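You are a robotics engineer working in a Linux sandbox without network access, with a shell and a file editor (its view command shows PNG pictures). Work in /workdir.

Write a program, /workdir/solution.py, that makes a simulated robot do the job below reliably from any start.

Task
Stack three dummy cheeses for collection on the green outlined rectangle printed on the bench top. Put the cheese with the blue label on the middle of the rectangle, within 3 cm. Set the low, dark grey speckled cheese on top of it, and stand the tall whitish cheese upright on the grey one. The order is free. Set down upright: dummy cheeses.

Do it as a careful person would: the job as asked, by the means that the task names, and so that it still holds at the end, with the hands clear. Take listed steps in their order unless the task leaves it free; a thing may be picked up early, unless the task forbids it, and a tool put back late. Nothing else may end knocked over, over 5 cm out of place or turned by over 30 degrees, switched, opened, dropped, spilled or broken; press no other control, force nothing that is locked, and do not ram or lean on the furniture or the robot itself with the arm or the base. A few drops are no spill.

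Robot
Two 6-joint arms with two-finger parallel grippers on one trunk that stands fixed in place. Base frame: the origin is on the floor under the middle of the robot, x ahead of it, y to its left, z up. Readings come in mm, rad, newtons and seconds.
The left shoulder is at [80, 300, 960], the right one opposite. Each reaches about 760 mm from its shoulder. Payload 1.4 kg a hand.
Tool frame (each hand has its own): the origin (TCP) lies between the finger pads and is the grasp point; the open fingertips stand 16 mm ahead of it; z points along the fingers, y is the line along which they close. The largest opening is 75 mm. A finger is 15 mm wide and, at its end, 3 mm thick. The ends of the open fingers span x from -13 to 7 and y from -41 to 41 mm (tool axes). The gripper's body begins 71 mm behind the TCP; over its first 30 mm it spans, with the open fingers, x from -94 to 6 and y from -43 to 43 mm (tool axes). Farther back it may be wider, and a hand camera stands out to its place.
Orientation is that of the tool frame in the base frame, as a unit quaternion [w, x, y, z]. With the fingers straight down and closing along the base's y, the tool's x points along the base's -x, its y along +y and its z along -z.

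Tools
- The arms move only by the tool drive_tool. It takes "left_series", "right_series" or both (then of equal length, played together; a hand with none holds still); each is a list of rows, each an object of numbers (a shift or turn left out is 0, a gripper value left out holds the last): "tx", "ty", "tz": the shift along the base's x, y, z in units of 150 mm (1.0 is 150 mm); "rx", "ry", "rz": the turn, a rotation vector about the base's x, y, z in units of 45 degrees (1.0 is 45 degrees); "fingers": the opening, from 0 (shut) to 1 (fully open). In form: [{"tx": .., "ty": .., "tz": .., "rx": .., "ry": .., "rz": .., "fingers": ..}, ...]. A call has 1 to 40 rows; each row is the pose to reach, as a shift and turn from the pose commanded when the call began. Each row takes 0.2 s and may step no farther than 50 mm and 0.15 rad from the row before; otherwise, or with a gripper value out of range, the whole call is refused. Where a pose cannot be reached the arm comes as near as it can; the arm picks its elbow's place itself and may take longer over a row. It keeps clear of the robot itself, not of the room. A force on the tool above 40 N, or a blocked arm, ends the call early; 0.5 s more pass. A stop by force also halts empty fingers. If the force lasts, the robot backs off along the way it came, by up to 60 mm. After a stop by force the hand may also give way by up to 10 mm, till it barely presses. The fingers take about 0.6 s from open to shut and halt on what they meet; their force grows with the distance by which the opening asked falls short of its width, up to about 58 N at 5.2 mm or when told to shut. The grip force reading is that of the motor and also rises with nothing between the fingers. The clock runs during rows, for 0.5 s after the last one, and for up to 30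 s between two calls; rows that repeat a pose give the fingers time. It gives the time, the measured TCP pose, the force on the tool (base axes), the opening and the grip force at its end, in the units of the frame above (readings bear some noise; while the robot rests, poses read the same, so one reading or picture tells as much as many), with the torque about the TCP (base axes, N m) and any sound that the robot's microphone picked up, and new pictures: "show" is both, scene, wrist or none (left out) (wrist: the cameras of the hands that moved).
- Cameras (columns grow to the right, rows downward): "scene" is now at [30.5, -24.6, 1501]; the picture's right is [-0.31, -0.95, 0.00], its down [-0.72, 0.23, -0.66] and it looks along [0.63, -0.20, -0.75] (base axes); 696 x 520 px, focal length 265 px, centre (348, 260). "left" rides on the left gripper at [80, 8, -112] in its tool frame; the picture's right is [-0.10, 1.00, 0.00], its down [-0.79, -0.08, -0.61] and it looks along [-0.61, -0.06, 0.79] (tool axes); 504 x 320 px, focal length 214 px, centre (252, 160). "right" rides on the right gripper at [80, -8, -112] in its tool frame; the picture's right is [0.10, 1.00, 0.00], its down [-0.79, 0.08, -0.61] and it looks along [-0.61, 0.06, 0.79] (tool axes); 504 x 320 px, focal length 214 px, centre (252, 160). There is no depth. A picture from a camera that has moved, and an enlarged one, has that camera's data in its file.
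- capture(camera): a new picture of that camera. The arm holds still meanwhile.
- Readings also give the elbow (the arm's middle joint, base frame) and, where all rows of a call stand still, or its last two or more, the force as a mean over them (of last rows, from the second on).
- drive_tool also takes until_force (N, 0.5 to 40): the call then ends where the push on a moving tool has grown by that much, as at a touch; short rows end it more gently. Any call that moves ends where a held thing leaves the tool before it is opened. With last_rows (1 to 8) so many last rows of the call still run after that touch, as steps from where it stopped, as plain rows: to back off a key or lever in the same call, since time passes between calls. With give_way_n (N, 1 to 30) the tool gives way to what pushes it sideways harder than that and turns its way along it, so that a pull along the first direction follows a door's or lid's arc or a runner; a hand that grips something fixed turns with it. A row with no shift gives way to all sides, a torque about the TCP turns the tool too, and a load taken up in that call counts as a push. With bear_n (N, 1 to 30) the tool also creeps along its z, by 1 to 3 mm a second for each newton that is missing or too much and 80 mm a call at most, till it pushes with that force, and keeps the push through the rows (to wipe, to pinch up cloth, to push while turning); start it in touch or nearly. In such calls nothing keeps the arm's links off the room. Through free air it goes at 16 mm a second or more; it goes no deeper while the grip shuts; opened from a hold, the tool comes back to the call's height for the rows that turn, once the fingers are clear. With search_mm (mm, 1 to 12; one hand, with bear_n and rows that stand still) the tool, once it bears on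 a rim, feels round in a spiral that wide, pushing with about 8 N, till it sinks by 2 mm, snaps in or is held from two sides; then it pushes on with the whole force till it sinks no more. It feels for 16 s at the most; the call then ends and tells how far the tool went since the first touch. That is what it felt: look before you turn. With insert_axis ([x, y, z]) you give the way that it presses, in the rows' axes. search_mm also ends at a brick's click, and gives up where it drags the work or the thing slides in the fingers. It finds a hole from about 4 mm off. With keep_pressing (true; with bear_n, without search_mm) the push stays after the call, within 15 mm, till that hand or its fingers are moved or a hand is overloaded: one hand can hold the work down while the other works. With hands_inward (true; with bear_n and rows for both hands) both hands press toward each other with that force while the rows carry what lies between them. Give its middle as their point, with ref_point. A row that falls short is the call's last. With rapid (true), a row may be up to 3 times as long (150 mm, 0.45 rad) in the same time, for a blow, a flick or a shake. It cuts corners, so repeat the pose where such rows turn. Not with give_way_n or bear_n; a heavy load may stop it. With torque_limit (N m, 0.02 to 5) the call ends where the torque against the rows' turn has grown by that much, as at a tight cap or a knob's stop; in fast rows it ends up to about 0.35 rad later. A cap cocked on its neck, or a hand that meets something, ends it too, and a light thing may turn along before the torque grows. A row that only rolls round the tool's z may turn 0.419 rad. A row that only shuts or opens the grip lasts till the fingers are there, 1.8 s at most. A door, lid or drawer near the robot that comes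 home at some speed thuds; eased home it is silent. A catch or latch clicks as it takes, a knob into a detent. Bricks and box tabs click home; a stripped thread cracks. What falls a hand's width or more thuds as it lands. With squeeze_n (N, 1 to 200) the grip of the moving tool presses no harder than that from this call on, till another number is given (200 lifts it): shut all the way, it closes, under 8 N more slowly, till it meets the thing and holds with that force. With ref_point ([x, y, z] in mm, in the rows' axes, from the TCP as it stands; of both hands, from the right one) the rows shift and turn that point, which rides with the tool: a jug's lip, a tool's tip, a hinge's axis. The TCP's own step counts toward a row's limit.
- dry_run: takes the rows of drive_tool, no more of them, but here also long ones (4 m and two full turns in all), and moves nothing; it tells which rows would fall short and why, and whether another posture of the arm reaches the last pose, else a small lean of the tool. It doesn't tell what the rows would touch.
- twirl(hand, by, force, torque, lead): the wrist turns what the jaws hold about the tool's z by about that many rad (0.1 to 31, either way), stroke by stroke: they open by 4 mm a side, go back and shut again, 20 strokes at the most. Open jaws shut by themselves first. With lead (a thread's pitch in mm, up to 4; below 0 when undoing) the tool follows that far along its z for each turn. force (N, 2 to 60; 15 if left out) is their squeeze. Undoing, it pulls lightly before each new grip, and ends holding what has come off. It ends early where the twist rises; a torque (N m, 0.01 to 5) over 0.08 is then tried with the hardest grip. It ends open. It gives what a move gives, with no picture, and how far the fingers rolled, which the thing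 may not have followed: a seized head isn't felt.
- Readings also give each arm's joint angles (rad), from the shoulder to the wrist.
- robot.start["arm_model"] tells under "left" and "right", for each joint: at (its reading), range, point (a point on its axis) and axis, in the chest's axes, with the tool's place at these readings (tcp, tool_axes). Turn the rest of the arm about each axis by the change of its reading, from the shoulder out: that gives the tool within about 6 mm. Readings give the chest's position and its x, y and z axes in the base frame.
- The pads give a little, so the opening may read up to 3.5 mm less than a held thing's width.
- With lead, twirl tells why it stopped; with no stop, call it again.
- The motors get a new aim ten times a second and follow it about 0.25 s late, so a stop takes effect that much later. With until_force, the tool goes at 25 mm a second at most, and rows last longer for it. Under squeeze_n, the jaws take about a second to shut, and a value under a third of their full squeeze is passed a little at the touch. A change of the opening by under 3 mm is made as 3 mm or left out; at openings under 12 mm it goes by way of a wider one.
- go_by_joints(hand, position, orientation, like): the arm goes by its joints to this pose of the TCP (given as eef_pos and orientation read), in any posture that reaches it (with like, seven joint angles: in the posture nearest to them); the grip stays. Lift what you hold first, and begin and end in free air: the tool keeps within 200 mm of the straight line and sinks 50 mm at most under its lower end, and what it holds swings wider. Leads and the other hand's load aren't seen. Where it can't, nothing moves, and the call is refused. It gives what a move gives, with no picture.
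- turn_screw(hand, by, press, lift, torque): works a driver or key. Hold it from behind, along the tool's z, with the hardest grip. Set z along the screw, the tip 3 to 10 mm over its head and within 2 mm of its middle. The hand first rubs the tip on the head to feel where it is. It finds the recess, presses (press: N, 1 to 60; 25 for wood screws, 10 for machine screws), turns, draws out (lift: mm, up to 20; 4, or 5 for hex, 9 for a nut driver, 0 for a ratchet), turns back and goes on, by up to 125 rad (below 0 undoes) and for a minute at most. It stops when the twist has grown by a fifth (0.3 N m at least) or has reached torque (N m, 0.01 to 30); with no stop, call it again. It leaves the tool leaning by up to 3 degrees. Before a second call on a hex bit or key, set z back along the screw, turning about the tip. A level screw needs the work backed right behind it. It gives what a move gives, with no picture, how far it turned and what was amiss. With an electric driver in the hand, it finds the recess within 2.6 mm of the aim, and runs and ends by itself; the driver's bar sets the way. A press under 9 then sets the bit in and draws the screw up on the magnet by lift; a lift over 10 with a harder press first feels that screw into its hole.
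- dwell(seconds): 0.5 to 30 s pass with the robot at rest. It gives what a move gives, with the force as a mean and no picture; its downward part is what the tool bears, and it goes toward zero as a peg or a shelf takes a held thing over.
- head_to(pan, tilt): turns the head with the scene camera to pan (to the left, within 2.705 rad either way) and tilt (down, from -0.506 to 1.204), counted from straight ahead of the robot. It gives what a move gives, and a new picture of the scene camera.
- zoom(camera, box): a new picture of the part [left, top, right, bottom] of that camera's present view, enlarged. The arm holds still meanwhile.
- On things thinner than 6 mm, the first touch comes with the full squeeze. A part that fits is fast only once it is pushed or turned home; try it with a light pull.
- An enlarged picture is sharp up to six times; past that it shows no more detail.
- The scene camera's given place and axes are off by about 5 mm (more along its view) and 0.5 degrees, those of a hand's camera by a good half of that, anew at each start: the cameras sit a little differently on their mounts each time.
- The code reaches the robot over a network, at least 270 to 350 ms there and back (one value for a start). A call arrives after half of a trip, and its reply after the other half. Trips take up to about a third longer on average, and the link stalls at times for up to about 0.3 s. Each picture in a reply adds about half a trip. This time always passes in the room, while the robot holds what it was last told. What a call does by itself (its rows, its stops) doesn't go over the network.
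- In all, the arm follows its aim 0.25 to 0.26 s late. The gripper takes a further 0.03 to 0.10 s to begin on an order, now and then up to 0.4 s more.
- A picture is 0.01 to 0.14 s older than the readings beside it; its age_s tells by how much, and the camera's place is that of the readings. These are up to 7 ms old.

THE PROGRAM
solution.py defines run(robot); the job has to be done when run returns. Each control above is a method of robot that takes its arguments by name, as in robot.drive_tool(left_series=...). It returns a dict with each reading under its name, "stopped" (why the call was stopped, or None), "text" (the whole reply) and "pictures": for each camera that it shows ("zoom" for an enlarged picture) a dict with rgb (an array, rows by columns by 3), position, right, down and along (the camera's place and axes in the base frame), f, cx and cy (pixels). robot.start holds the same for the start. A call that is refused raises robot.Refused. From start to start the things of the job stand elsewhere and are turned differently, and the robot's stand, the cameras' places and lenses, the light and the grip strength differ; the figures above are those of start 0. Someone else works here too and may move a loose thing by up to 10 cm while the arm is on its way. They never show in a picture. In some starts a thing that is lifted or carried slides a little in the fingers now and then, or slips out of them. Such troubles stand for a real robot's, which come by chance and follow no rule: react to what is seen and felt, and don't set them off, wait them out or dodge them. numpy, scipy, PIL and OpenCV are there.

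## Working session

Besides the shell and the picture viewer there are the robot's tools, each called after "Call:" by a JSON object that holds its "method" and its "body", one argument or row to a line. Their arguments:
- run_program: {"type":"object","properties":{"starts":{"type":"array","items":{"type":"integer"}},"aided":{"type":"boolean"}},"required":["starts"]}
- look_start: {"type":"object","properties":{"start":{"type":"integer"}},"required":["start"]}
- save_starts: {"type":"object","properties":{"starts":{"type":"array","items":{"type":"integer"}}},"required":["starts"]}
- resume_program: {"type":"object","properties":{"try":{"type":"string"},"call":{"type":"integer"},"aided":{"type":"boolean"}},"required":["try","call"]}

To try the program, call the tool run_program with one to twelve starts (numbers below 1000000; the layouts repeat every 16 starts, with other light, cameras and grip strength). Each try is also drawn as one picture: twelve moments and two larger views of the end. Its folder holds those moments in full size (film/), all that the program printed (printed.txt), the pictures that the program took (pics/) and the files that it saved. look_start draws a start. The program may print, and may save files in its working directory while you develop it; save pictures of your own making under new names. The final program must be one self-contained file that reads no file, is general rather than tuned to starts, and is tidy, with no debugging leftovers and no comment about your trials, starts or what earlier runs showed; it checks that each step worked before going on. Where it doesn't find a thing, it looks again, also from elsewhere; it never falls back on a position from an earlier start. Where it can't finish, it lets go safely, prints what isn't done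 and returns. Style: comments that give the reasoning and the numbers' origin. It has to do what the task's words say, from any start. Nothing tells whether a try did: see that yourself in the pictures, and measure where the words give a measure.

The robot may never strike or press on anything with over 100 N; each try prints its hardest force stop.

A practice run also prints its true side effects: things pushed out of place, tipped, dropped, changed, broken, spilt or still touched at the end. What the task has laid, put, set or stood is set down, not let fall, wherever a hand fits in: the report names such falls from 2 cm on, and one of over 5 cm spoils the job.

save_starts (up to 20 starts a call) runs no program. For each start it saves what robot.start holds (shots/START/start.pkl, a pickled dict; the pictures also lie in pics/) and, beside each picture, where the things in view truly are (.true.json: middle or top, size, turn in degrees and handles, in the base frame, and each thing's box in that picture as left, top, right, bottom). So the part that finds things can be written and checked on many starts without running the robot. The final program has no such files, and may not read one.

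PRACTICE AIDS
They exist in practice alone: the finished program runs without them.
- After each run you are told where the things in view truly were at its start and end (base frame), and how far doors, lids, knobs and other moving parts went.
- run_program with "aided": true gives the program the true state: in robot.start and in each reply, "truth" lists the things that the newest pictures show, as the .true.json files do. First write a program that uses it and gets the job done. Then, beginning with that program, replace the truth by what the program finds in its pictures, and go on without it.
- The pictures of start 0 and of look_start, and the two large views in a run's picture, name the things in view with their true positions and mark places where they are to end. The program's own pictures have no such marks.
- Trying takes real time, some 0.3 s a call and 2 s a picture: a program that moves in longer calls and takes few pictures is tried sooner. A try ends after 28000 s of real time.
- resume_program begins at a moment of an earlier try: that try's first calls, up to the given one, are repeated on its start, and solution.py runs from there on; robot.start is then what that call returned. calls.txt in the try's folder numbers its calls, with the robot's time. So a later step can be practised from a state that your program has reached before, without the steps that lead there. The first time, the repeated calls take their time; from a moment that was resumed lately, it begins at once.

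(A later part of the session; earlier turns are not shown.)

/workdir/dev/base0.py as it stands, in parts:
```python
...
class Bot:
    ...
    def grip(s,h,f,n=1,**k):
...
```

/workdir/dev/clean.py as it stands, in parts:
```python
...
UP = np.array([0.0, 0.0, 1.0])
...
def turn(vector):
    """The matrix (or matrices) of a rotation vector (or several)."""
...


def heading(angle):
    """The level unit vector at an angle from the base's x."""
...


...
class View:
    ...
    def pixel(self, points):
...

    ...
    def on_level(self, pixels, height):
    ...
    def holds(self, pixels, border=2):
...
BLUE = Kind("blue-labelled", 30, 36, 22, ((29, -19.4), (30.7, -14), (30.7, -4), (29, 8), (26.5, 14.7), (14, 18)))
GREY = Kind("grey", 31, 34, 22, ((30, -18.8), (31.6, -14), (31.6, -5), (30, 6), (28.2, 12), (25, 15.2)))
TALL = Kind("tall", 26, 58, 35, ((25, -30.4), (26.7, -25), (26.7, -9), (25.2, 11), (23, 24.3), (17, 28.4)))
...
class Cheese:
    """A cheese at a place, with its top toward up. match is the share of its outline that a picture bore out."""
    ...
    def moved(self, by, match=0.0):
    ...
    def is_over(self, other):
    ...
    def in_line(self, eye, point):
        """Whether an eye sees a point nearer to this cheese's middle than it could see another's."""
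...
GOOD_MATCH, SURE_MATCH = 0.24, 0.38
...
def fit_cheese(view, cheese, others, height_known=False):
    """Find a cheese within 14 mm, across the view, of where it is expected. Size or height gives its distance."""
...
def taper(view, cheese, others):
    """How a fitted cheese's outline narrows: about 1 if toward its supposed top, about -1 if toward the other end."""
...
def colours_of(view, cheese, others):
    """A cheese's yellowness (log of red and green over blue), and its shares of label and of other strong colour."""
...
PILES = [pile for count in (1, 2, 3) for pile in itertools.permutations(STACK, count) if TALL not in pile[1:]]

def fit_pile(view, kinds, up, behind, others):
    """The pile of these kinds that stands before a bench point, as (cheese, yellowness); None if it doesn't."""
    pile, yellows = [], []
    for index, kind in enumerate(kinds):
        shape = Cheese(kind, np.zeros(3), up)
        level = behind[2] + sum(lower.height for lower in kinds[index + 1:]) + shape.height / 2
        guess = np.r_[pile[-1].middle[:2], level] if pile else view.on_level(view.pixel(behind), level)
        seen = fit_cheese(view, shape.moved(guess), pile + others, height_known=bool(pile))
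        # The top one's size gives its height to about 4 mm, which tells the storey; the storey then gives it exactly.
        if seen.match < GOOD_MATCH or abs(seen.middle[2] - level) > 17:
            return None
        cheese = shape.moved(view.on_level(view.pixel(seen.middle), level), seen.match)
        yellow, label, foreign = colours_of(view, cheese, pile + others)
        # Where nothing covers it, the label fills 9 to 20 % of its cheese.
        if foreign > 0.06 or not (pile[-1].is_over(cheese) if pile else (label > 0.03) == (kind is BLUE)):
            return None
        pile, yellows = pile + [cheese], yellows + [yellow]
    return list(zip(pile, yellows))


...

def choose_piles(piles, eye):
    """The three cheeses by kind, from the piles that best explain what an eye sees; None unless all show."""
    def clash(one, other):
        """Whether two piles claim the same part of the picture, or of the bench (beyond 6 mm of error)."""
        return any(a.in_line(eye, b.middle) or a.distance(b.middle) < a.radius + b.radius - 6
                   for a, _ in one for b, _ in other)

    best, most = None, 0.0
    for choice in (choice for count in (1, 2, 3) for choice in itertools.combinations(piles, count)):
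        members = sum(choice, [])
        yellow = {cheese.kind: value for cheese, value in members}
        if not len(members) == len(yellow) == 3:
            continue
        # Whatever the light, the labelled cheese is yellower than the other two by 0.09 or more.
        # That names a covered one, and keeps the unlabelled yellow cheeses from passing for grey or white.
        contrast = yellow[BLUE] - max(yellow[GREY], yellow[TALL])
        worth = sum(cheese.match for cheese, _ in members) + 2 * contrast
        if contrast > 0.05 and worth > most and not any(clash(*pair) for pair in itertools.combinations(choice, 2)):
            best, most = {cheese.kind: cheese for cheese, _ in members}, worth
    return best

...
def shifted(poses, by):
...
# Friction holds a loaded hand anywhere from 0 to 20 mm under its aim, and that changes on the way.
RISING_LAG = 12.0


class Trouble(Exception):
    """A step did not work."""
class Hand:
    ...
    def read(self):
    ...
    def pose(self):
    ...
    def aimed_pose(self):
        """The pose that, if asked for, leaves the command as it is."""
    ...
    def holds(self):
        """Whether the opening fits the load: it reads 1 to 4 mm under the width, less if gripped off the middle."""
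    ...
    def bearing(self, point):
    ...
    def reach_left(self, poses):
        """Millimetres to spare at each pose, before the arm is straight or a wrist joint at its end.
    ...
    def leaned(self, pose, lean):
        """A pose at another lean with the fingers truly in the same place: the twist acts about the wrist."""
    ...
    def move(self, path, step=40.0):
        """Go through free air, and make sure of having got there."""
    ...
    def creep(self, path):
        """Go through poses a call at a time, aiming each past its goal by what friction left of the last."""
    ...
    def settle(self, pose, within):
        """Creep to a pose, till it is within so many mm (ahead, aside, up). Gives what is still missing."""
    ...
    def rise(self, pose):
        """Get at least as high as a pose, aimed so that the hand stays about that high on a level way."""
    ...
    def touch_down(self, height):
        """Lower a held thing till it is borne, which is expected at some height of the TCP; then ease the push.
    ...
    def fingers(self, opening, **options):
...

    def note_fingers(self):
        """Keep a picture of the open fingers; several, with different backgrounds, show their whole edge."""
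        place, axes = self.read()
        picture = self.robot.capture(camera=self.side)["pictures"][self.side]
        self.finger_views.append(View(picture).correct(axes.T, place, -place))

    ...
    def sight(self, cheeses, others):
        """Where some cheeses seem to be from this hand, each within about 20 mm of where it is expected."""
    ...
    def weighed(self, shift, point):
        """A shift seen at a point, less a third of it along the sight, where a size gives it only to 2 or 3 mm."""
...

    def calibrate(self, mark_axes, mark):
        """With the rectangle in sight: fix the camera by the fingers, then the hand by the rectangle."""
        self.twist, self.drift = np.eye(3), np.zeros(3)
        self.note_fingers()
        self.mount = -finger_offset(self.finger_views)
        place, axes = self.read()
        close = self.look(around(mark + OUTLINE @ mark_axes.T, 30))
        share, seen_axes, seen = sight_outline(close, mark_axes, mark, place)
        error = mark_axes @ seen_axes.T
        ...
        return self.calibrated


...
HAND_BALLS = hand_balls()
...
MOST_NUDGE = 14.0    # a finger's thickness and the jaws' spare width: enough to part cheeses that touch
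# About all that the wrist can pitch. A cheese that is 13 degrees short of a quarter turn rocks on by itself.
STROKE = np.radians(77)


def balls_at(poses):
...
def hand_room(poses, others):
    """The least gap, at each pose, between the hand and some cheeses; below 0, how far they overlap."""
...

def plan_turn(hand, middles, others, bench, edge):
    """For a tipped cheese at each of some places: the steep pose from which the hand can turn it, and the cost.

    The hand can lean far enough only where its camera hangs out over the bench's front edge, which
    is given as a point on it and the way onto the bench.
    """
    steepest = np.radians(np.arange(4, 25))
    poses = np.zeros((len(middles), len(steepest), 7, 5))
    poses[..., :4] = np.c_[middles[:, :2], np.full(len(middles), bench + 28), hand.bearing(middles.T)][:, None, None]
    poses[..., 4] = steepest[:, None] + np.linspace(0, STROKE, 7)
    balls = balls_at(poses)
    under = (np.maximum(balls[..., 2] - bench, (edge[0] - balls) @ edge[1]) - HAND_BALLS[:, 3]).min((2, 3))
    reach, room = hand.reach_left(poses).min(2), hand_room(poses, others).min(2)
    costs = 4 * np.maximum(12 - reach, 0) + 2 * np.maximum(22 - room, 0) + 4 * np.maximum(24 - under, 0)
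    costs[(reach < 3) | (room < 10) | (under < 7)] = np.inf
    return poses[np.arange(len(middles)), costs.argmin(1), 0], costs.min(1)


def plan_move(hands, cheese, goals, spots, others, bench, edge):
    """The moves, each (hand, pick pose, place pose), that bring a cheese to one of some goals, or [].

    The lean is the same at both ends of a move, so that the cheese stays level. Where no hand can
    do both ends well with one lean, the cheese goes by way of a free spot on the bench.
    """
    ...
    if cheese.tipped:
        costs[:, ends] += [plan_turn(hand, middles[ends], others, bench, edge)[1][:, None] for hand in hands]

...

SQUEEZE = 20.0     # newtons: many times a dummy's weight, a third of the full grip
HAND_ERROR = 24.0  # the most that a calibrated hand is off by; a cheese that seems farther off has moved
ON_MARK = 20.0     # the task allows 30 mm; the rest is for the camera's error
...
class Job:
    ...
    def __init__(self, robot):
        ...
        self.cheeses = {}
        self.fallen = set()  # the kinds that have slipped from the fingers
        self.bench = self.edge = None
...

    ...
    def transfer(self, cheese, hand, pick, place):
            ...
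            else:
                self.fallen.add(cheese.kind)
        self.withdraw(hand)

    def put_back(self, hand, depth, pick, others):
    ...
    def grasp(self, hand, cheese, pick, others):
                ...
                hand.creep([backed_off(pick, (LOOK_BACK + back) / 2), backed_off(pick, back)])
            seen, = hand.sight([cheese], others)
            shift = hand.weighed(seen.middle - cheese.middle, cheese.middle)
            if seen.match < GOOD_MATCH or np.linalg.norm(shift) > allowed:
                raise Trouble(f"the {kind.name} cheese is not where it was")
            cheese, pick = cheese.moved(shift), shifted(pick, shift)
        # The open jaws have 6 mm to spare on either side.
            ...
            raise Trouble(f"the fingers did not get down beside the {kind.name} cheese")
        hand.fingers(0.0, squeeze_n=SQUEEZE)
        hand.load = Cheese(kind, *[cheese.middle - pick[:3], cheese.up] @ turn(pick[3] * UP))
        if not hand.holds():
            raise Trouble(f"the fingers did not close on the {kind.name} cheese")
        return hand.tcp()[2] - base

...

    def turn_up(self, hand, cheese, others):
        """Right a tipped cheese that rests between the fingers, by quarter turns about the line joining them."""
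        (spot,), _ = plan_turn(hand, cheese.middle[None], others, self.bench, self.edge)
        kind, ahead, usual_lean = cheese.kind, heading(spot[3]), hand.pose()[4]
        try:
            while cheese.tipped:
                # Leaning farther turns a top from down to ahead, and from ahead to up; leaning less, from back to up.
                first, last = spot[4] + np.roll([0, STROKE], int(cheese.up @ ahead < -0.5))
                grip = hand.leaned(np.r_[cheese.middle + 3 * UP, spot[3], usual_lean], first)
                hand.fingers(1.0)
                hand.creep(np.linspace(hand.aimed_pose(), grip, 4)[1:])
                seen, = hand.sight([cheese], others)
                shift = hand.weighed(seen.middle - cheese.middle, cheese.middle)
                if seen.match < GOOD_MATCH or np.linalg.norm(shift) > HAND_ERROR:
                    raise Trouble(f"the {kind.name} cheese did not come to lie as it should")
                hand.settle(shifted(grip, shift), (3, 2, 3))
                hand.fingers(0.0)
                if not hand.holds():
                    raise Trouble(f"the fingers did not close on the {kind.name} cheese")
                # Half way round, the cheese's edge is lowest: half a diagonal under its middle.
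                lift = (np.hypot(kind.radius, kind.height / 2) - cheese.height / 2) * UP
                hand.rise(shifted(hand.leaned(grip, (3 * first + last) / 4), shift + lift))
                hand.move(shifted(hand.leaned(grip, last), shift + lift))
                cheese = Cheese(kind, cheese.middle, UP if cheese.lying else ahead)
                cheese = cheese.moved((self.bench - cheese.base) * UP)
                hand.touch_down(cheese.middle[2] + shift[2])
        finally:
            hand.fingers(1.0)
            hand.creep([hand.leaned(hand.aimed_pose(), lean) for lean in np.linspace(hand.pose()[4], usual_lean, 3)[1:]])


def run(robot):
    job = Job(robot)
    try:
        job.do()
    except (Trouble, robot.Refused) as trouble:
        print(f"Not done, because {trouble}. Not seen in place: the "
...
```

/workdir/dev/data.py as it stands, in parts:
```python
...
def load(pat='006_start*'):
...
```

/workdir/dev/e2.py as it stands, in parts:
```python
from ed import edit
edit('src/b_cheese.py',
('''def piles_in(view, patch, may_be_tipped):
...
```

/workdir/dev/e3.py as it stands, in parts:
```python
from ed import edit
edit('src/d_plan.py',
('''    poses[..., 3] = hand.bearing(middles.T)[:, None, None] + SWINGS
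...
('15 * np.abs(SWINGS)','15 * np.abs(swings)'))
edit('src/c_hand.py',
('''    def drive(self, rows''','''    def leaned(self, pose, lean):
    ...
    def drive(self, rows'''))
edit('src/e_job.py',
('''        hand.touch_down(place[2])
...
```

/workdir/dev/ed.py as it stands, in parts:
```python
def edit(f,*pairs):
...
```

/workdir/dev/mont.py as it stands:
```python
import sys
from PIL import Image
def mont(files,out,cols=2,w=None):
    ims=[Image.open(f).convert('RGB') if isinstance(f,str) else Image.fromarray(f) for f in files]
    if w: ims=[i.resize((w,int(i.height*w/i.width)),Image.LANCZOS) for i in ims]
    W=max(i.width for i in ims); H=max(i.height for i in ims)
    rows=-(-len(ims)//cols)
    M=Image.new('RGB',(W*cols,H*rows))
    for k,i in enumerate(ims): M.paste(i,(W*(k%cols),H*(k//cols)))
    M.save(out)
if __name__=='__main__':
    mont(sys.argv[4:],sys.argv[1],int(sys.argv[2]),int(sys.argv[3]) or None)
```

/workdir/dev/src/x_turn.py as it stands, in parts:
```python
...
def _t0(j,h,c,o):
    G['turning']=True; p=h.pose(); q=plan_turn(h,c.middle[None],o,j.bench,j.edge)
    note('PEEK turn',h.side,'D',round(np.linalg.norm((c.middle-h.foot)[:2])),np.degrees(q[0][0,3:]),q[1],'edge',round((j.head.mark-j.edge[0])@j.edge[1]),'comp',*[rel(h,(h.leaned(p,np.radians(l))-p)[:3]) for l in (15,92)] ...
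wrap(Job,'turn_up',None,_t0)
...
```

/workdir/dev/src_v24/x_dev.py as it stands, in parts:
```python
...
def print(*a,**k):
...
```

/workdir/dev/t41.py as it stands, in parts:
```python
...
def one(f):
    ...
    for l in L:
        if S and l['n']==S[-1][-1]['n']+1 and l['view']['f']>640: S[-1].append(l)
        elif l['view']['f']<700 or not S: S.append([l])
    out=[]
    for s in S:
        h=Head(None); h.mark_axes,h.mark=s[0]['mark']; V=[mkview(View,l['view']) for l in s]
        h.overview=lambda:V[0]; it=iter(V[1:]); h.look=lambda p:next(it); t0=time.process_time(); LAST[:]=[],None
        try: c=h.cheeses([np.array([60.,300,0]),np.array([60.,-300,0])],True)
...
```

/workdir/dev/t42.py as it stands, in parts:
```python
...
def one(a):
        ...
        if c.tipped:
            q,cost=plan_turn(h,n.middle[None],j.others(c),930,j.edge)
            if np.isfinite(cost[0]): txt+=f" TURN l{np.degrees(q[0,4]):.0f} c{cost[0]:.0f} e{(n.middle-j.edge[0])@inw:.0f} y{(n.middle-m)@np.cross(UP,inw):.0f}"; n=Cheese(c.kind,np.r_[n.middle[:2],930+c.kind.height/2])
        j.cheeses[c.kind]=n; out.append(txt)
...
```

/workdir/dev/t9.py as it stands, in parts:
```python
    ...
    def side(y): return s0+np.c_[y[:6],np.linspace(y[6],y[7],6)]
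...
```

Call:
{"method": "run_program", "body": {
  "starts": [201,208,209,212],
  "aided": true
}}

```text
start 201: the program ran to its end; ended at 321 s after 201 calls; force stops 0; side effects: none; picture: runs/026_start201/film.png
truly, at the start (base frame, mm): blue-labelled dummy cheese middle [557.0, -49.0, 948.0], turned -180.0 degrees; green pick-up mark top [565.0, -165.0, 930.0], turned -90.0 degrees; ash grey dummy cheese middle [476.0, -28.0, 947.0], turned 79.0 degrees; tall white dummy cheese middle [550.0, 90.0, 959.0], turned -90.0 degrees; top right drawer middle [629.0, 5.0, 798.0], slid to 0.0 (shut 0.0, open 380.0)
truly, at the end (base frame, mm): blue-labelled dummy cheese middle [563.0, -165.0, 948.0], turned 178.0 degrees; green pick-up mark top [565.0, -165.0, 930.0], turned -90.0 degrees; ash grey dummy cheese middle [566.0, -166.0, 983.0], turned -131.0 degrees; tall white dummy cheese middle [566.0, -169.0, 1029.0], turned -114.0 degrees; reject tray middle [800.0, -150.0, 955.0], turned -90.0 degrees; round dummy cheese middle [810.0, 135.0, 954.0], turned -90.0 degrees; undersized dummy cheese middle [800.0, -110.0, 947.0], turned -90.0 degrees; pass tray middle [800.0, 90.0, 955.0], turned -90.0 degrees; wire rack middle [835.0, 470.0, 936.0], turned -89.0 degrees; top right drawer middle [629.0, 5.0, 798.0], slid to 0.0 (shut 0.0, open 380.0)
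truly, parts that move: top right drawer slides from 0 (shut) to 380 (open) mm: 0 at the start, 0 to 0 on the way, 0 at the end; second right drawer slides from 0 (shut) to 380 (open) mm: 0 at the start, 0 to 0 on the way, 0 at the end
Looking again, because dropped on purpose.
DROP grey d=40 gap=20 along=132 aside=24 z=17 tilts [0, 180, 0]

start 208: the program ran to its end; ended at 340 s after 217 calls; force stops 0; side effects: none; picture: runs/026_start208/film.png
truly, at the start (base frame, mm): blue-labelled dummy cheese middle [538.0, 8.0, 948.0], turned -4.0 degrees; green pick-up mark top [515.0, -115.0, 930.0], turned -90.0 degrees; ash grey dummy cheese middle [443.0, 36.0, 947.0], turned -85.0 degrees; tall white dummy cheese middle [500.0, 140.0, 959.0], turned -90.0 degrees; top right drawer middle [579.0, 55.0, 798.0], slid to 0.0 (shut 0.0, open 380.0); reject tray middle [750.0, -100.0, 955.0], turned -90.0 degrees; undersized dummy cheese middle [750.0, -60.0, 947.0], turned -90.0 degrees; second right drawer middle [579.0, 55.0, 649.0], slid to 0.0 (shut 0.0, open 380.0)
truly, at the end (base frame, mm): blue-labelled dummy cheese middle [515.0, -114.0, 948.0], turned -14.0 degrees; green pick-up mark top [515.0, -115.0, 930.0], turned -90.0 degrees; ash grey dummy cheese middle [512.0, -116.0, 983.0], turned 101.0 degrees; tall white dummy cheese middle [512.0, -117.0, 1029.0], turned -114.0 degrees; round dummy cheese middle [760.0, 185.0, 954.0], turned -90.0 degrees; pass tray middle [750.0, 140.0, 955.0], turned -90.0 degrees; reject tray middle [750.0, -100.0, 955.0], turned -90.0 degrees; top right drawer middle [579.0, 55.0, 798.0], slid to 0.0 (shut 0.0, open 380.0); undersized dummy cheese middle [750.0, -60.0, 947.0], turned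 -90.0 degrees; flat orange dummy cheese middle [850.0, 300.0, 944.0], turned -90.0 degrees; wire rack middle [785.0, 520.0, 936.0], turned -89.0 degrees
truly, parts that move: top right drawer slides from 0 (shut) to 380 (open) mm: 0 at the start, 0 to 0 on the way, 0 at the end; second right drawer slides from 0 (shut) to 380 (open) mm: 0 at the start, 0 to 0 on the way, 0 at the end
Looking again, because dropped on purpose.
DROP grey d=34 gap=25 along=129 aside=6 z=17 tilts [0, 180, 0]

start 209: the program ran to its end; ended at 390 s after 251 calls; force stops 0; side effects: none; picture: runs/026_start209/film.png
truly, at the start (base frame, mm): blue-labelled dummy cheese middle [575.0, -26.0, 948.0], turned -42.0 degrees; green pick-up mark top [615.0, -115.0, 930.0], turned -90.0 degrees; ash grey dummy cheese middle [545.0, 60.0, 947.0], turned -90.0 degrees; tall white dummy cheese middle [579.0, 165.0, 959.0], turned -109.0 degrees; top right drawer middle [679.0, 55.0, 798.0], slid to 0.0 (shut 0.0, open 380.0); second right drawer middle [679.0, 55.0, 649.0], slid to 0.0 (shut 0.0, open 380.0)
truly, at the end (base frame, mm): blue-labelled dummy cheese middle [615.0, -112.0, 948.0], turned -51.0 degrees; green pick-up mark top [615.0, -115.0, 930.0], turned -90.0 degrees; ash grey dummy cheese middle [615.0, -112.0, 983.0], turned 25.0 degrees; tall white dummy cheese middle [614.0, -114.0, 1029.0], turned -138.0 degrees; round dummy cheese middle [860.0, 185.0, 954.0], turned -90.0 degrees; top right drawer middle [679.0, 55.0, 798.0], slid to 0.0 (shut 0.0, open 380.0)
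truly, parts that move: top right drawer slides from 0 (shut) to 380 (open) mm: 0 at the start, 0 to 0 on the way, 0 at the end; second right drawer slides from 0 (shut) to 380 (open) mm: 0 at the start, 0 to 0 on the way, 0 at the end
Looking again, because dropped on purpose.
DROP grey d=34 gap=19 along=110 aside=44 z=17 tilts [0, 180, 0]

start 212: the program ran to its end; ended at 320 s after 198 calls; force stops 0; side effects: grey cheese tipped; picture: runs/026_start212/film.png
truly, at the start (base frame, mm): blue-labelled dummy cheese middle [579.0, 113.0, 948.0], turned 90.0 degrees; green pick-up mark top [565.0, -65.0, 930.0], turned -90.0 degrees; ash grey dummy cheese middle [495.0, 110.0, 947.0], turned -90.0 degrees; tall white dummy cheese middle [528.0, 223.0, 959.0], turned -161.0 degrees; top right drawer middle [629.0, 105.0, 798.0], slid to 0.0 (shut 0.0, open 380.0); second right drawer middle [629.0, 105.0, 649.0], slid to 0.0 (shut 0.0, open 380.0)
truly, at the end (base frame, mm): blue-labelled dummy cheese middle [567.0, -67.0, 948.0], turned 73.0 degrees; green pick-up mark top [565.0, -65.0, 930.0], turned -90.0 degrees; ash grey dummy cheese middle [502.0, 97.0, 959.0], turned -172.0 degrees; tall white dummy cheese middle [528.0, 223.0, 959.0], turned -161.0 degrees; round dummy cheese middle [810.0, 235.0, 954.0], turned -90.0 degrees; pass tray middle [800.0, 190.0, 955.0], turned -90.0 degrees
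truly, parts that move: top right drawer slides from 0 (shut) to 380 (open) mm: 0 at the start, 0 to 0 on the way, 0 at the end; second right drawer slides from 0 (shut) to 380 (open) mm: 0 at the start, 0 to 0 on the way, 0 at the end
Looking again, because dropped on purpose.
DROP grey d=34 gap=24 along=117 aside=48 z=17 tilts [0, 180, 0]
Looking again, because the grey cheese did not come to lie as it should.
Looking again, because the grey cheese is not where it was.
Looking again, because a move was stopped in row 5 (right hand): the held thing left the tool.
Not done, because the three cheeses could not all be found standing. Not seen in place: the blue-labelled, the grey, the tall cheese.
```

```bash
cd /workdir/runs; for s in 201 208 209 212; do echo == $s; awk '/PEEK turn/{p=1} p&&(/PEEK/||/sight/||/touched/||/STOP/){print} /PEEK end/{p=0}' 026_start$s/notes.txt | grep -v "fingers 0" | sed 's/  */ /g; s/\[ /[/g; s/ \]/]/g; s/PEEK //; s/ F .*//; s/ vs tcp.*//' | cut -c1-150; done
```

```text
== 201
92 turn right D 483 [26.4 20.] [58.2] edge 117 comp [-1.4 0. 4.9] [7.6 -0. -5.3]
93 start lean 42 tilt 180 cheese-tcp [-8. 2.2 -6.8] z 17 e 54 open 58.7
95 fingers 1.0 lean 42 tilt 180 cheese-tcp [-8.1 1.9 -6.7] z 17 e 54 open 74.8
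99 sight grey q0.44 vs guess [-3.4 0.9 4.3] vs true [-0.3 0.4 4.3]
101 before grip lean 20 tilt 180 cheese-tcp [-1.9 -0.1 -7.5] z 17 e 54 open 74.8
106 turned lean 96 tilt 104 cheese-tcp [-6.8 1.5 -0.1] z 46 e 54 open 59.0
110 touched 3.3
111 touched lean 95 tilt 105 cheese-tcp [-6.7 1.6 0.4] z 38 e 54 open 59.0
113 fingers 1.0 lean 97 tilt 96 cheese-tcp [-12.9 0.9 -12.4] z 30 e 49 open 74.8
117 sight grey q0.51 vs guess [-9.4 2.3 3.4] vs true [-1.8 -0.3 4.4]
120 before grip lean 20 tilt 96 cheese-tcp [1. 0.4 -10.3] z 30 e 49 open 74.8
125 turned lean 96 tilt 21 cheese-tcp [1.1 2.5 -0.8] z 42 e 57 open 58.5
134 touched 7.3
135 touched lean 96 tilt 20 cheese-tcp [1. 1.8 0.3] z 26 e 57 open 58.5
137 fingers 1.0 lean 96 tilt 0 cheese-tcp [2.3 2.2 -8.5] z 17 e 58 open 74.6
140 end lean 42 tilt 0 cheese-tcp [10.7 3.1 -16.4] z 17 e 58 open 74.6
== 208
96 turn right D 478 [34. 18.] [49.4] edge 117 comp [0.3 0. -1.] [-2.2 -0. 1.6]
97 start lean 35 tilt 179 cheese-tcp [-7.4 1.9 -8.1] z 17 e 54 open 59.6
99 fingers 1.0 lean 35 tilt 180 cheese-tcp [-7.5 1.9 -8.1] z 17 e 54 open 74.6
103 sight grey q0.47 vs guess [-1.2 0.8 1.] vs true [2.4 0.8 1.]
105 before grip lean 19 tilt 180 cheese-tcp [-5. -0.2 -3.7] z 17 e 54 open 74.6
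110 turned lean 94 tilt 106 cheese-tcp [0.8 0.4 -7.3] z 42 e 53 open 59.4
118 touched 5.3
119 touched lean 95 tilt 104 cheese-tcp [0.9 0.9 -7.] z 30 e 53 open 59.4
121 fingers 1.0 lean 95 tilt 96 cheese-tcp [-4.2 -1.4 -7.] z 30 e 50 open 75.0
125 sight grey q0.57 vs guess [-7.2 -0.2 0.8] vs true [0.8 -0.7 1.8]
129 before grip lean 18 tilt 96 cheese-tcp [-3. 0.3 -4.5] z 30 e 50 open 75.0
134 turned lean 94 tilt 20 cheese-tcp [8.1 2.5 -6.7] z 41 e 56 open 58.7
149 touched 15.4
150 touched lean 95 tilt 18 cheese-tcp [8.3 2.8 -6.9] z 25 e 57 open 58.7
152 fingers 1.0 lean 95 tilt 0 cheese-tcp [9.1 1.2 -15.3] z 17 e 58 open 74.6
155 end lean 36 tilt 0 cheese-tcp [7.8 0.9 -12.3] z 17 e 58 open 74.6
== 209
102 turn right D 511 [12.1 19.] [57.9] edge 116 comp [2. 0. -4.6] [-6.4 -0. 3.3]
103 start lean 46 tilt 179 cheese-tcp [-7. 3.9 -11.4] z 17 e 56 open 59.5
105 fingers 1.0 lean 46 tilt 180 cheese-tcp [-6.3 3.2 -10.9] z 17 e 56 open 75.1
109 sight grey q0.51 vs guess [1.6 1.9 -1.2] vs true [1.1 -0.1 -1.2]
112 before grip lean 20 tilt 180 cheese-tcp [-3.1 1.3 -0.9] z 17 e 56 open 75.1
117 turned lean 95 tilt 109 cheese-tcp [8.4 2.1 -12.6] z 38 e 55 open 59.2
129 touched 12.5
130 touched lean 97 tilt 107 cheese-tcp [9.3 1. -12.7] z 30 e 57 open 59.2
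132 fingers 1.0 lean 96 tilt 96 cheese-tcp [2.5 -2.6 -12.6] z 30 e 51 open 75.1
136 sight grey q0.54 vs guess [-4.4 -1.2 -1.2] vs true [0.3 -3.3 -0.2]
141 before grip lean 19 tilt 96 cheese-tcp [-3.7 3.4 -5.3] z 30 e 51 open 75.1
146 turned lean 95 tilt 23 cheese-tcp [16.5 3.9 -14.5] z 35 e 62 open 58.1
158 touched 24.9
159 touched lean 96 tilt 21 cheese-tcp [16.5 2.8 -14.1] z 26 e 63 open 58.1
161 fingers 1.0 lean 96 tilt 0 cheese-tcp [13.8 4.5 -23.] z 17 e 60 open 75.1
164 end lean 47 tilt 0 cheese-tcp [8.5 5.6 -19.] z 17 e 60 open 75.1
== 212
95 turn left D 494 [-27.6 18.] [49.4] edge 116 comp [0.8 0. -2.2] [-4.2 0. 2.6]
96 start lean 39 tilt 178 cheese-tcp [-4.2 -2.6 -6.9] z 18 e 53 open 59.3
98 fingers 1.0 lean 39 tilt 180 cheese-tcp [-4.1 -2.5 -7.9] z 17 e 53 open 74.9
102 sight grey q0.40 vs guess [-4.2 0.2 -0.8] vs true [-1.5 1.5 -0.8]
107 before grip lean 22 tilt 180 cheese-tcp [-3.8 -1.7 -2.2] z 17 e 53 open 74.9
112 turned lean 94 tilt 109 cheese-tcp [5. -2.4 -12.5] z 36 e 40 open 58.8
123 touched 13.3
124 touched lean 96 tilt 107 cheese-tcp [5.2 -2. -12.9] z 30 e 41 open 58.8
126 fingers 1.0 lean 95 tilt 96 cheese-tcp [-1.4 -4.6 -12.5] z 30 e 34 open 74.6
130 sight grey q0.20 vs guess [-11.5 -2.8 -7.] vs true [10.9 1.9 -6.]
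132 fingers 1.0 lean 19 tilt 96 cheese-tcp [-24.6 -5.9 -6.] z 30 e 34 open 74.6
135 end lean 38 tilt 96 cheese-tcp [-23.1 -6.1 -4.7] z 30 e 34 open 74.6
```

```bash
cd /workdir/dev; cat > t43.py <<'E'
import pickle,sys,numpy as np
from mont import mont
ims=[]
for r in sys.argv[1:]:
    L=[l for l in pickle.load(open(f'/workdir/runs/{r}/log.pkl','rb')) if l['tag']=='sight' and any((t or 0)>15 for t in l['tilt'].values())]
    print(r,[l['n'] for l in L]); ims+=[l['view']['rgb'] for l in L[2:6]]+[np.zeros((320,504,3),np.uint8)]*(4-len(L[2:6]))
mont(ims,'/workdir/pics/a.png',4,360)
E
python3 t43.py 026_start201 026_start209 026_start212
```

```text
026_start201 [73, 76, 83, 86, 99, 117]
026_start209 [76, 79, 90, 94, 97, 109, 136]
026_start212 [78, 81, 88, 91, 102, 130, 144, 153, 156]
```

View /workdir/pics/a.png

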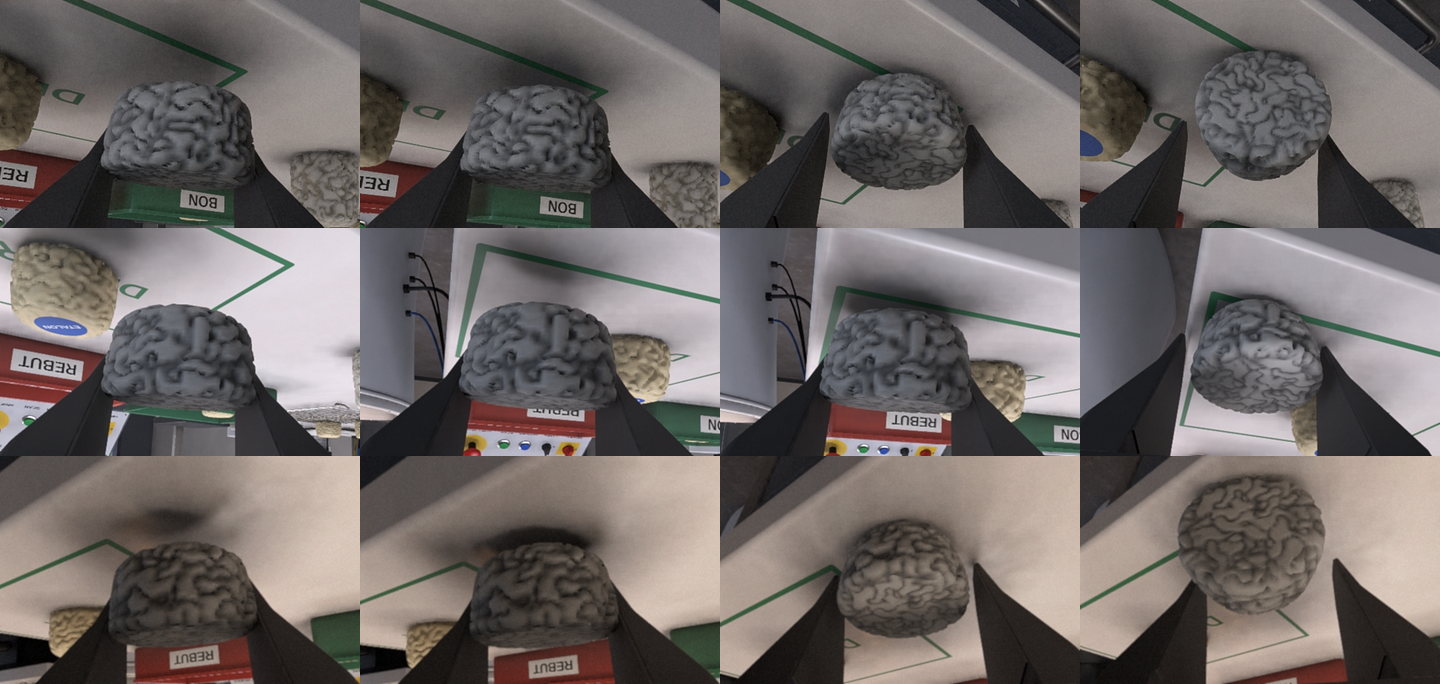

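```bash
cd /workdir/runs; awk '$1>=95 && $1<=131' 026_start212/notes.txt | grep " to " | sed 's/  */ /g; s/\[ /[/g; s/ \]/]/g; s/ z .* F/ F/' | cut -c1-120; awk '$1>=136' 026_start212/notes.txt | grep -v " to " | sed 's/  */ /g' | cut -c1-200
```

```text
95 to [498.4 72.1 958.5] off [1. 0.3 0.9] trim [2.6 1.1 7.2] F [2.7, -1.8, -0.4] 59.3
99 to [498.4 71.8 956.5] off [1.4 0.9 9.4] trim [2.6 1.2 7.2] F [-7.1, 2.4, -2.8] 74.9
100 to [498.3 71.5 954.5] off [1.5 -0.1 3.8] trim [1.4 0.4 -0.3] F [-10.8, 4.9, -3.7] 74.9
101 to [498.2 71.2 952.6] off [1.8 1.2 1.6] trim [0.2 0.5 -3.3] F [-10.4, 5.3, -3.8] 74.9
103 to [495.1 72.8 951.2] off [4.9 0.8 2.7] trim [-1.2 -0.5 -4.6] F [6.8, -3.2, 4.9] 74.9
104 to [495.1 72.8 951.2] off [4.7 0.2 2.8] trim [-5.1 -1.1 -6.8] F [6.3, -3.0, 4.6] 74.9
105 to [495.1 72.8 951.2] off [4.2 0.3 2.8] trim [-8.9 -1.3 -9.] F [6.9, -2.6, 3.7] 74.9
106 to [495.1 72.8 951.2] off [3.8 0.2 2.5] trim [-12.3 -1.5 -11.2] F [6.6, -2.3, 3.2] 74.9
110 to [494.6 73.1 971.3] off [-14.4 0.6 2.7] trim [-13.2 -0.6 12.] F [3.7, -1.9, -0.8] 59.0
111 to [490.5 75.3 974.] off [-13.1 -1.4 8.9] trim [-13.2 -0.5 12.] F [-1.8, 0.5, 2.8] 58.8
113 to [490.5 75.3 971.5] off [-13.4 -0.9 8.9] trim [-13.2 -0.5 12.] F [-0.5, -0.7, 1.5] 58.8
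114 to [490.5 75.3 969.] off [-13.6 -0.9 9.1] trim [-13.2 -0.5 12.] F [0.9, -1.1, 2.3] 58.8
115 to [490.5 75.3 966.5] off [-13. -1.4 10.6] trim [-13.2 -0.5 12.] F [-1.5, 0.7, 2.4] 58.8
116 to [490.5 75.3 964.] off [-12.3 -0.8 12.9] trim [-13.2 -0.6 12.] F [-0.6, -0.4, 2.4] 58.8
117 to [490.5 75.3 961.5] off [-12.6 -0.7 15.4] trim [-13.2 -0.5 12.] F [0.2, -1.8, 3.4] 58.8
118 to [490.5 75.3 959.] off [-12.4 -0.6 17.7] trim [-13.2 -0.5 12.] F [-0.5, 0.7, 3.1] 58.8
119 to [490.5 75.3 956.5] off [-12.1 -0.6 19.9] trim [-13.2 -0.5 12.] F [0.9, -0.2, 4.8] 58.8
120 to [490.5 75.3 954.] off [-12. -0.4 22.5] trim [-13.2 -0.5 12.] F [-0.2, -0.7, 3.3] 58.8
121 to [490.5 75.3 951.5] off [-11.7 -0.7 24.8] trim [-13.2 -0.5 12.] F [-1.1, 0.8, 3.0] 58.8
122 to [490.5 75.3 949.] off [-11.6 -0.7 27.3] trim [-13.2 -0.5 12.] F [-0.9, -0.2, 3.9] 58.8
123 to [490.5 75.3 965.] off [-12.8 -0.5 12.3] trim [-13.2 -0.5 12.] F [-0.3, -1.0, -4.0] 58.8
127 to [493. 73.9 965.5] off [-15.1 -1.1 5.2] trim [-13.2 -0.6 12.] F [2.1, -0.3, -4.4] 74.6
128 to [495.6 72.5 966.1] off [-2.4 0.3 9.8] trim [-1.2 0.3 7.8] F [-4.7, 2.2, -1.5] 74.6
129 to [498.2 71.2 966.6] off [1.5 1.1 3.8] trim [0.8 0. -0.] F [-7.0, 4.5, -2.7] 74.6
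142 SURVEY 28 blue [ 2.4 -1.7 18. ] q0.66 err[0.4 0.3 0. ] t0| grey [-68.7 151. 17. ] q0.33 err[ 12.5 4.6 -13. ] t96| tall [-35.9 289.1 29. ] q0.48 err[-0.4 0.9 0. ] t0|
142 MOVE grey right [488.1 82.2 956.4] [41.8 46. ] [559.2 -70.5 992.4] [24.7 46. ] reach [53.5 58.5]
144 sight grey q0.13 vs guess [-2.5 0.6 12.6] vs true [10. -4.2 -0.4] vs tcp [ 72.8 3.7 -64.3] tilt 96
144 PRINT Looking again, because the grey cheese is not where it was.
151 SURVEY 33 blue [ 2.4 -1.7 18. ] q0.65 err[0.4 0.3 0. ] t0| grey [-68.9 151. 17. ] q0.32 err[ 12.3 4.6 -13. ] t96| tall [-35.9 289.1 29. ] q0.48 err[-0.3 0.9 0. ] t0|
151 MOVE grey right [487.9 82.3 956.4] [11.8 46. ] [559.2 -70.5 992.4] [24.7 46. ] reach [36.1 58.5]
153 sight grey q0.29 vs guess [-10.9 0.8 17.9] vs true [2.1 2.8 4.9] vs tcp [ 61.1 1.3 -60.8] tilt 96
156 sight grey q0.32 vs guess [-4.1 -2.9 1.6] vs true [3.3 0.2 4. ] vs tcp [ 30.5 -2.4 -36.5] tilt 96
160 fingers 58.8
161 STOP stopped in row 5 (right hand): the held thing left the tool; the commanded pose is now the measured one ['stopped in row 5 (right hand): the held thing left the tool; the commanded pose is no
161 PRINT Looking again, because a move was stopped in row 5 (right hand): the held thing left the tool.
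162 fingers 74.9
198 PRINT Not done, because the three cheeses could not all be found standing. Not seen in place: the blue-labelled, the grey, the tall cheese.
```

```bash
cd /workdir/dev; cat > e4.py <<'E'
from ed import edit
import re
def between(f,a,b,new):
    s=open(f).read(); i=s.index(a); j=s.index(b,i); open(f,'w').write(s[:i]+new+s[j:])
between('src/b_cheese.py','def fit_pile(','def choose_piles(','''def fit_pile(view, kinds, up, behind, others, fallen):
    """The pile of these kinds that stands before a bench point, as (cheese, yellowness); None if it doesn't."""
    pile, yellows = [], []
    for index, kind in enumerate(kinds):
        shape = Cheese(kind, np.zeros(3), up)
        level = behind[2] + sum(lower.height for lower in kinds[index + 1:]) + shape.height / 2
        guess = np.r_[pile[-1].middle[:2], level] if pile else view.on_level(view.pixel(behind), level)
        seen = fit_cheese(view, shape.moved(guess), pile + others, height_known=bool(pile))
        if kind in fallen and len(kinds) == 1 and seen.match > GOOD_MATCH and taper(view, seen, others) < 0:
            seen = fit_cheese(view, Cheese(kind, seen.middle, -up), others)
        # The top one's size gives its height to about 4 mm, which tells the storey; the storey then gives it exactly.
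        if seen.match < GOOD_MATCH or abs(seen.middle[2] - level) > 17:
            return None
        cheese = Cheese(kind, view.on_level(view.pixel(seen.middle), level), seen.up, seen.match)
        yellow, label, foreign = colours_of(view, cheese, pile + others)
        # Where nothing covers it, the label fills 9 to 20 % of its cheese.
        if foreign > 0.06 or not (pile[-1].is_over(cheese) if pile else (label > 0.03) == (kind is BLUE)):
            return None
        pile, yellows = pile + [cheese], yellows + [yellow]
    return list(zip(pile, yellows))


def piles_in(view, patch, fallen):
    """The piles that may stand in a patch. The kinds that have fallen may also be upside down or on their side."""
    def fits(shapes):
        return [pile for kinds, up in shapes for behind in patch
                if len(kinds) + len(known) <= 3 and (pile := fit_pile(view, kinds, up, behind, known, fallen))]

    piles, known = [], []
    while True:
        new = fits((kinds, UP) for kinds in PILES)
        standing = max([GOOD_MATCH] + [top.match for (top, _), *_ in new])
        if standing < SURE_MATCH:
            lying = fits(((kind,), up) for kind in fallen for up in heading(np.radians(np.arange(0, 180, 10))))
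            # One of so many outlines always fits fairly well, so it has to fit clearly better.
            new += [pile for pile in lying if pile[0][0].match > standing + 0.08]
        if not new:
            return piles
        piles += new
        # The surest pile may hide part of another, so the rest of the patch is searched again.
        known += [cheese for cheese, _ in max(new, key=lambda pile: sum(cheese.match for cheese, _ in pile))]
        patch = [behind for behind in patch if not any(cheese.in_line(view.at, behind) for cheese in known)]


''')
between('src/d_plan.py','def plan_turn(','def plan_move(','''def plan_turn(hand, middles, others, bench, edge):
    """For a tipped cheese at each of some places: the least and most that a hand on it can lean, and the cost.

    The hand can lean far only where its camera hangs out over the bench's front edge, which is
    given as a point on it and the way onto the bench.
    """
    leans = np.radians(np.arange(10, 105))
    poses = np.zeros((len(middles), len(leans), 5))
    poses[..., :2], poses[..., 2] = middles[:, None, :2], bench + GREY.radius
    poses[..., 3], poses[..., 4] = hand.bearing(middles.T)[:, None], leans
    balls = balls_at(poses)
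    under = (np.maximum(balls[..., 2] - bench, (edge[0] - balls) @ edge[1]) - HAND_BALLS[:, 3]).min(-1)
    room = hand_room(poses, others).min(1)
    possible = (hand.reach_left(poses) > 3) & (np.minimum.accumulate(under, 1) > 11)
    least, most = np.where(possible, leans, np.pi).min(1), np.where(possible, leans, 0).max(1)
    # A cheese rocks on by itself from 28 degrees short of a quarter turn; the soft joints lose 6 of those.
    short = 90 - np.degrees(most - least)
    cost = 4 * np.maximum(short - 8, 0) + 2 * np.maximum(22 - room, 0)
    return least, most, np.where((short < 18) & (room > 10), cost, np.inf)


''')
edit('src/d_plan.py',('''# About all that the wrist can pitch. A cheese that is 13 degrees short of a quarter turn rocks on by itself.
STROKE = np.radians(77)
''',''),('bench, edge)[1][:, None]','bench, edge)[2][:, None]'))
between('src/e_job.py','    def turn_up(','\ndef run(','''    def turn_up(self, hand, cheese, others):
        """Right a tipped cheese that rests between the fingers, and end with them open at their present lean."""
        (least,), (most,), _ = plan_turn(hand, cheese.middle[None], others, self.bench, self.edge)
        most = min(most, least + np.radians(85))
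        azimuth, lean = hand.aimed_pose()[3:]
        try:
            while cheese.tipped:
                # Leaning farther turns a top from down to ahead, and from ahead to up; leaning less, from back to up.
                leans = (least, most) if cheese.up @ heading(azimuth) > -0.5 else (most, least)
                # 26 mm up at least, which keeps steep fingers' tips off the bench.
                pivot = np.r_[cheese.middle[:2], self.bench + max(cheese.height / 2 + 3, 26), azimuth, lean]
                shift = self.quarter_turn(hand, cheese, pivot, *leans, others)
                cheese = Cheese(cheese.kind, cheese.middle + shift, UP if cheese.lying else heading(azimuth))
                cheese = cheese.moved((self.bench - cheese.base) * UP)
        finally:
            hand.fingers(1.0)
            hand.move(hand.leaned(shifted(hand.aimed_pose(), 5 * UP), lean))

    def quarter_turn(self, hand, cheese, pivot, first, last, others):
        """Grip a cheese at one lean about a pose and set it down at another. Gives how far off it was found."""
        hand.fingers(1.0)
        hand.creep(np.linspace(hand.aimed_pose(), hand.leaned(pivot, first), 4)[1:])
        shift = self.locate(hand, cheese, others, HAND_ERROR)
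        pivot = shifted(pivot, shift)
        hand.settle(hand.leaned(pivot, first), (4, 2, 4))
        self.close_on(hand)
        # Half way round, the cheese's edge is lowest: half a diagonal under its middle.
        pivot[2] += np.hypot(cheese.kind.radius, cheese.kind.height / 2) - cheese.height / 2
        hand.trim = np.zeros(3)
        hand.rise(hand.leaned(pivot, (3 * first + last) / 4))
        hand.move(hand.leaned(pivot, last))
        # Leaning so far, the hand is up to 15 mm off in height, so only a lasting touch is to count.
        hand.touch_down(self.bench)
        return shift

''')
edit('src/e_job.py',
('''            seen, = hand.sight([cheese], others)
            shift = hand.weighed(seen.middle - cheese.middle, cheese.middle)
            if seen.match < GOOD_MATCH or np.linalg.norm(shift) > allowed:
                raise Trouble(f"the {kind.name} cheese is not where it was")
''','''            shift = hand.locate(cheese, others, allowed)
'''),
('''        hand.fingers(0.0, squeeze_n=SQUEEZE)
        hand.load = Cheese(kind, *[cheese.middle - pick[:3], cheese.up] @ turn(pick[3] * UP))
        if not hand.holds():
            raise Trouble(f"the fingers did not close on the {kind.name} cheese")
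''','''        hand.grip(cheese, pick)
'''),
('self.locate(hand, cheese,','hand.locate(cheese,'),('self.close_on(hand)','hand.grip(cheese.moved(shift), pivot)'),
('''SQUEEZE = 20.0     # newtons: many times a dummy's weight, a third of the full grip
''',''),
('''            else:
                self.fallen.add(cheese.kind)
''','''            elif cheese.kind is not BLUE:
                self.fallen.add(cheese.kind)
'''),
("# the kinds that have slipped from the fingers","# the kinds that have slipped and have no label to show that they are still upright"))
edit('src/c_hand.py',
('''RISING_LAG = 12.0
''','''RISING_LAG = 12.0
SQUEEZE = 20.0  # newtons: many times a dummy's weight, a third of the full grip
'''),
('''    def note_fingers(self):''','''    def grip(self, cheese, pose):
        """Shut the fingers, which are at a pose, on a cheese."""
        self.fingers(0.0, squeeze_n=SQUEEZE)
        swing = turn(-pose[3] * UP)
        self.load = Cheese(cheese.kind, swing @ (cheese.middle - pose[:3]), swing @ cheese.up)
        if not self.holds():
            raise Trouble(f"the fingers did not close on the {cheese.kind.name} cheese")

    def note_fingers(self):'''),
('''    def calibrate(self''','''    def locate(self, cheese, others, allowed):
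        """How far off a cheese seems to be from this hand, which must not be more than allowed."""
        seen, = self.sight([cheese], others)
        shift = self.weighed(seen.middle - cheese.middle, cheese.middle)
        if seen.match < GOOD_MATCH or np.linalg.norm(shift) > allowed:
            raise Trouble(f"the {cheese.kind.name} cheese is not where it was")
        return shift

    def calibrate(self'''))
edit('src/x_turn.py',("np.degrees(q[0][0,3:]),q[1]","np.degrees(q[:2]).ravel(),q[2]"))
edit('t42.py',("q,cost=plan_turn","lo,hi,cost=plan_turn"),("l{np.degrees(q[0,4]):.0f}","l{np.degrees(lo[0]):.0f}-{np.degrees(hi[0]):.0f}"))
edit('t41.py',(" and l['view']['f']>640: S[-1].append(l)\n        elif l['view']['f']<700 or not S: S.append([l])",": S[-1].append(l)\n        else: S.append([l])"),(",True)",",{GREY,TALL})"),
("    for s in S:\n","    for s in S:\n        if len(sys.argv)>3 and not any((t or 0)>15 for t in s[-1]['tilt'].values()): continue\n"))
E
python3 e4.py;  ./mk.sh dev "x_drop.py x_turn.py"; export OMP_NUM_THREADS=1 OPENBLAS_NUM_THREADS=1; python3 t42.py grey 0 2>&1 | tail -16;  timeout 450 python3 t41.py clean.py '02[56]_start2[01][125678]' tipped 2>&1 | grep "ok\|WRONG\|FAIL\|Error"
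```

```text
1485 /workdir/solution.py
0 [ 515. -115.] ['gr l44 s0 TURN l12-97 c0 e57 y80', 'gr l46 s0', 'tr l52 s0'] 1.1
1 [ 615. -115.] ['gr l40 s0 TURN l18-97 c12 e57 y-80', 'gr l46 s0', 'tl l48 s0', 'tr l52 s0'] 1.5
2 [ 565. -165.] ['gr l36 s0 TURN l10-97 c0 e57 y-80', 'gr l46 s0', 'tr l54 s0'] 1.2
3 [ 565. -165.] ['gr l36 s0 TURN l14-97 c0 e57 y-80', 'gr l46 s0', 'tr l58 s0'] 1.4
4 [565. -65.] ['gl l34 s0 TURN l14-97 c0 e57 y160', 'gr l46 s0', 'tl l58 s0'] 1.3
5 [565. -65.] ['gl l36 s0 TURN l16-97 c4 e57 y160', 'gr l46 s0', 'tl l58 s0'] 1.0
6 [ 565. -165.] ['gr l34 s0 TURN l11-93 c0 e57 y80', 'gr l46 s0', 'tr l48 s0'] 1.2
7 [ 615. -115.] ['gr l40 s0 TURN l20-97 c20 e57 y-80', 'gr l48 s0', 'tl l48 s0', 'tr l52 s0'] 1.4
8 [565. -65.] ['gl l34 s0 TURN l12-96 c0 e57 y160', 'gr l48 s0', 'tl l56 s0'] 1.4
9 [ 565. -165.] ['gr l40 s0 TURN l15-97 c0 e57 y80', 'gr l46 s0', 'tr l52 s0'] 1.1
10 [565. -65.] ['gl l46 s0 TURN l14-97 c0 e57 y160', 'gr l46 s0', 'tl l58 s0'] 0.9
11 [ 565. -115.] ['gr l34 s0 TURN l10-94 c0 e57 y-80', 'gr l46 s0', 'tr l56 s0'] 1.2
12 [ 565. -165.] ['gr l38 s0 TURN l13-96 c0 e57 y80', 'gr l46 s0', 'tr l52 s0'] 1.4
13 [ 565. -165.] ['gr l38 s0 TURN l14-97 c0 e57 y-80', 'gr l46 s0', 'tr l58 s0'] 1.1
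14 [ 424. -163.] ['FAIL no hand can bring the grey cheese to its place'] 2.3
15 [ 615. -115.] ['gr l44 s0 TURN l21-97 c24 e57 y-80', 'gr l48 s0', 'tl l48 s0', 'tr l54 s0'] 0.9
ok 025_start202 108 grey 180 180 q 0.49 rival 0 taper 9 yaw -180 [0.2  0.41 0.  ]
ok 025_start206 219 tall 93 90 q 0.45 rival 0 taper 9 yaw 90 [-0.62 -0.03  1.  ]
ok 025_start206 227 tall 93 90 q 0.5 rival 0 taper 9 yaw 90 [-0.87  0.1   1.  ]
FAIL 025_start206 234 10
ok 025_start206 245 tall 93 90 q 0.44 rival 0.3 taper 9 yaw 90 [-0.24  0.03  1.  ]
ok 025_start206 252 tall 93 90 q 0.51 rival 0.33 taper 9 yaw 90 [-1.04 -0.03  1.  ]
```

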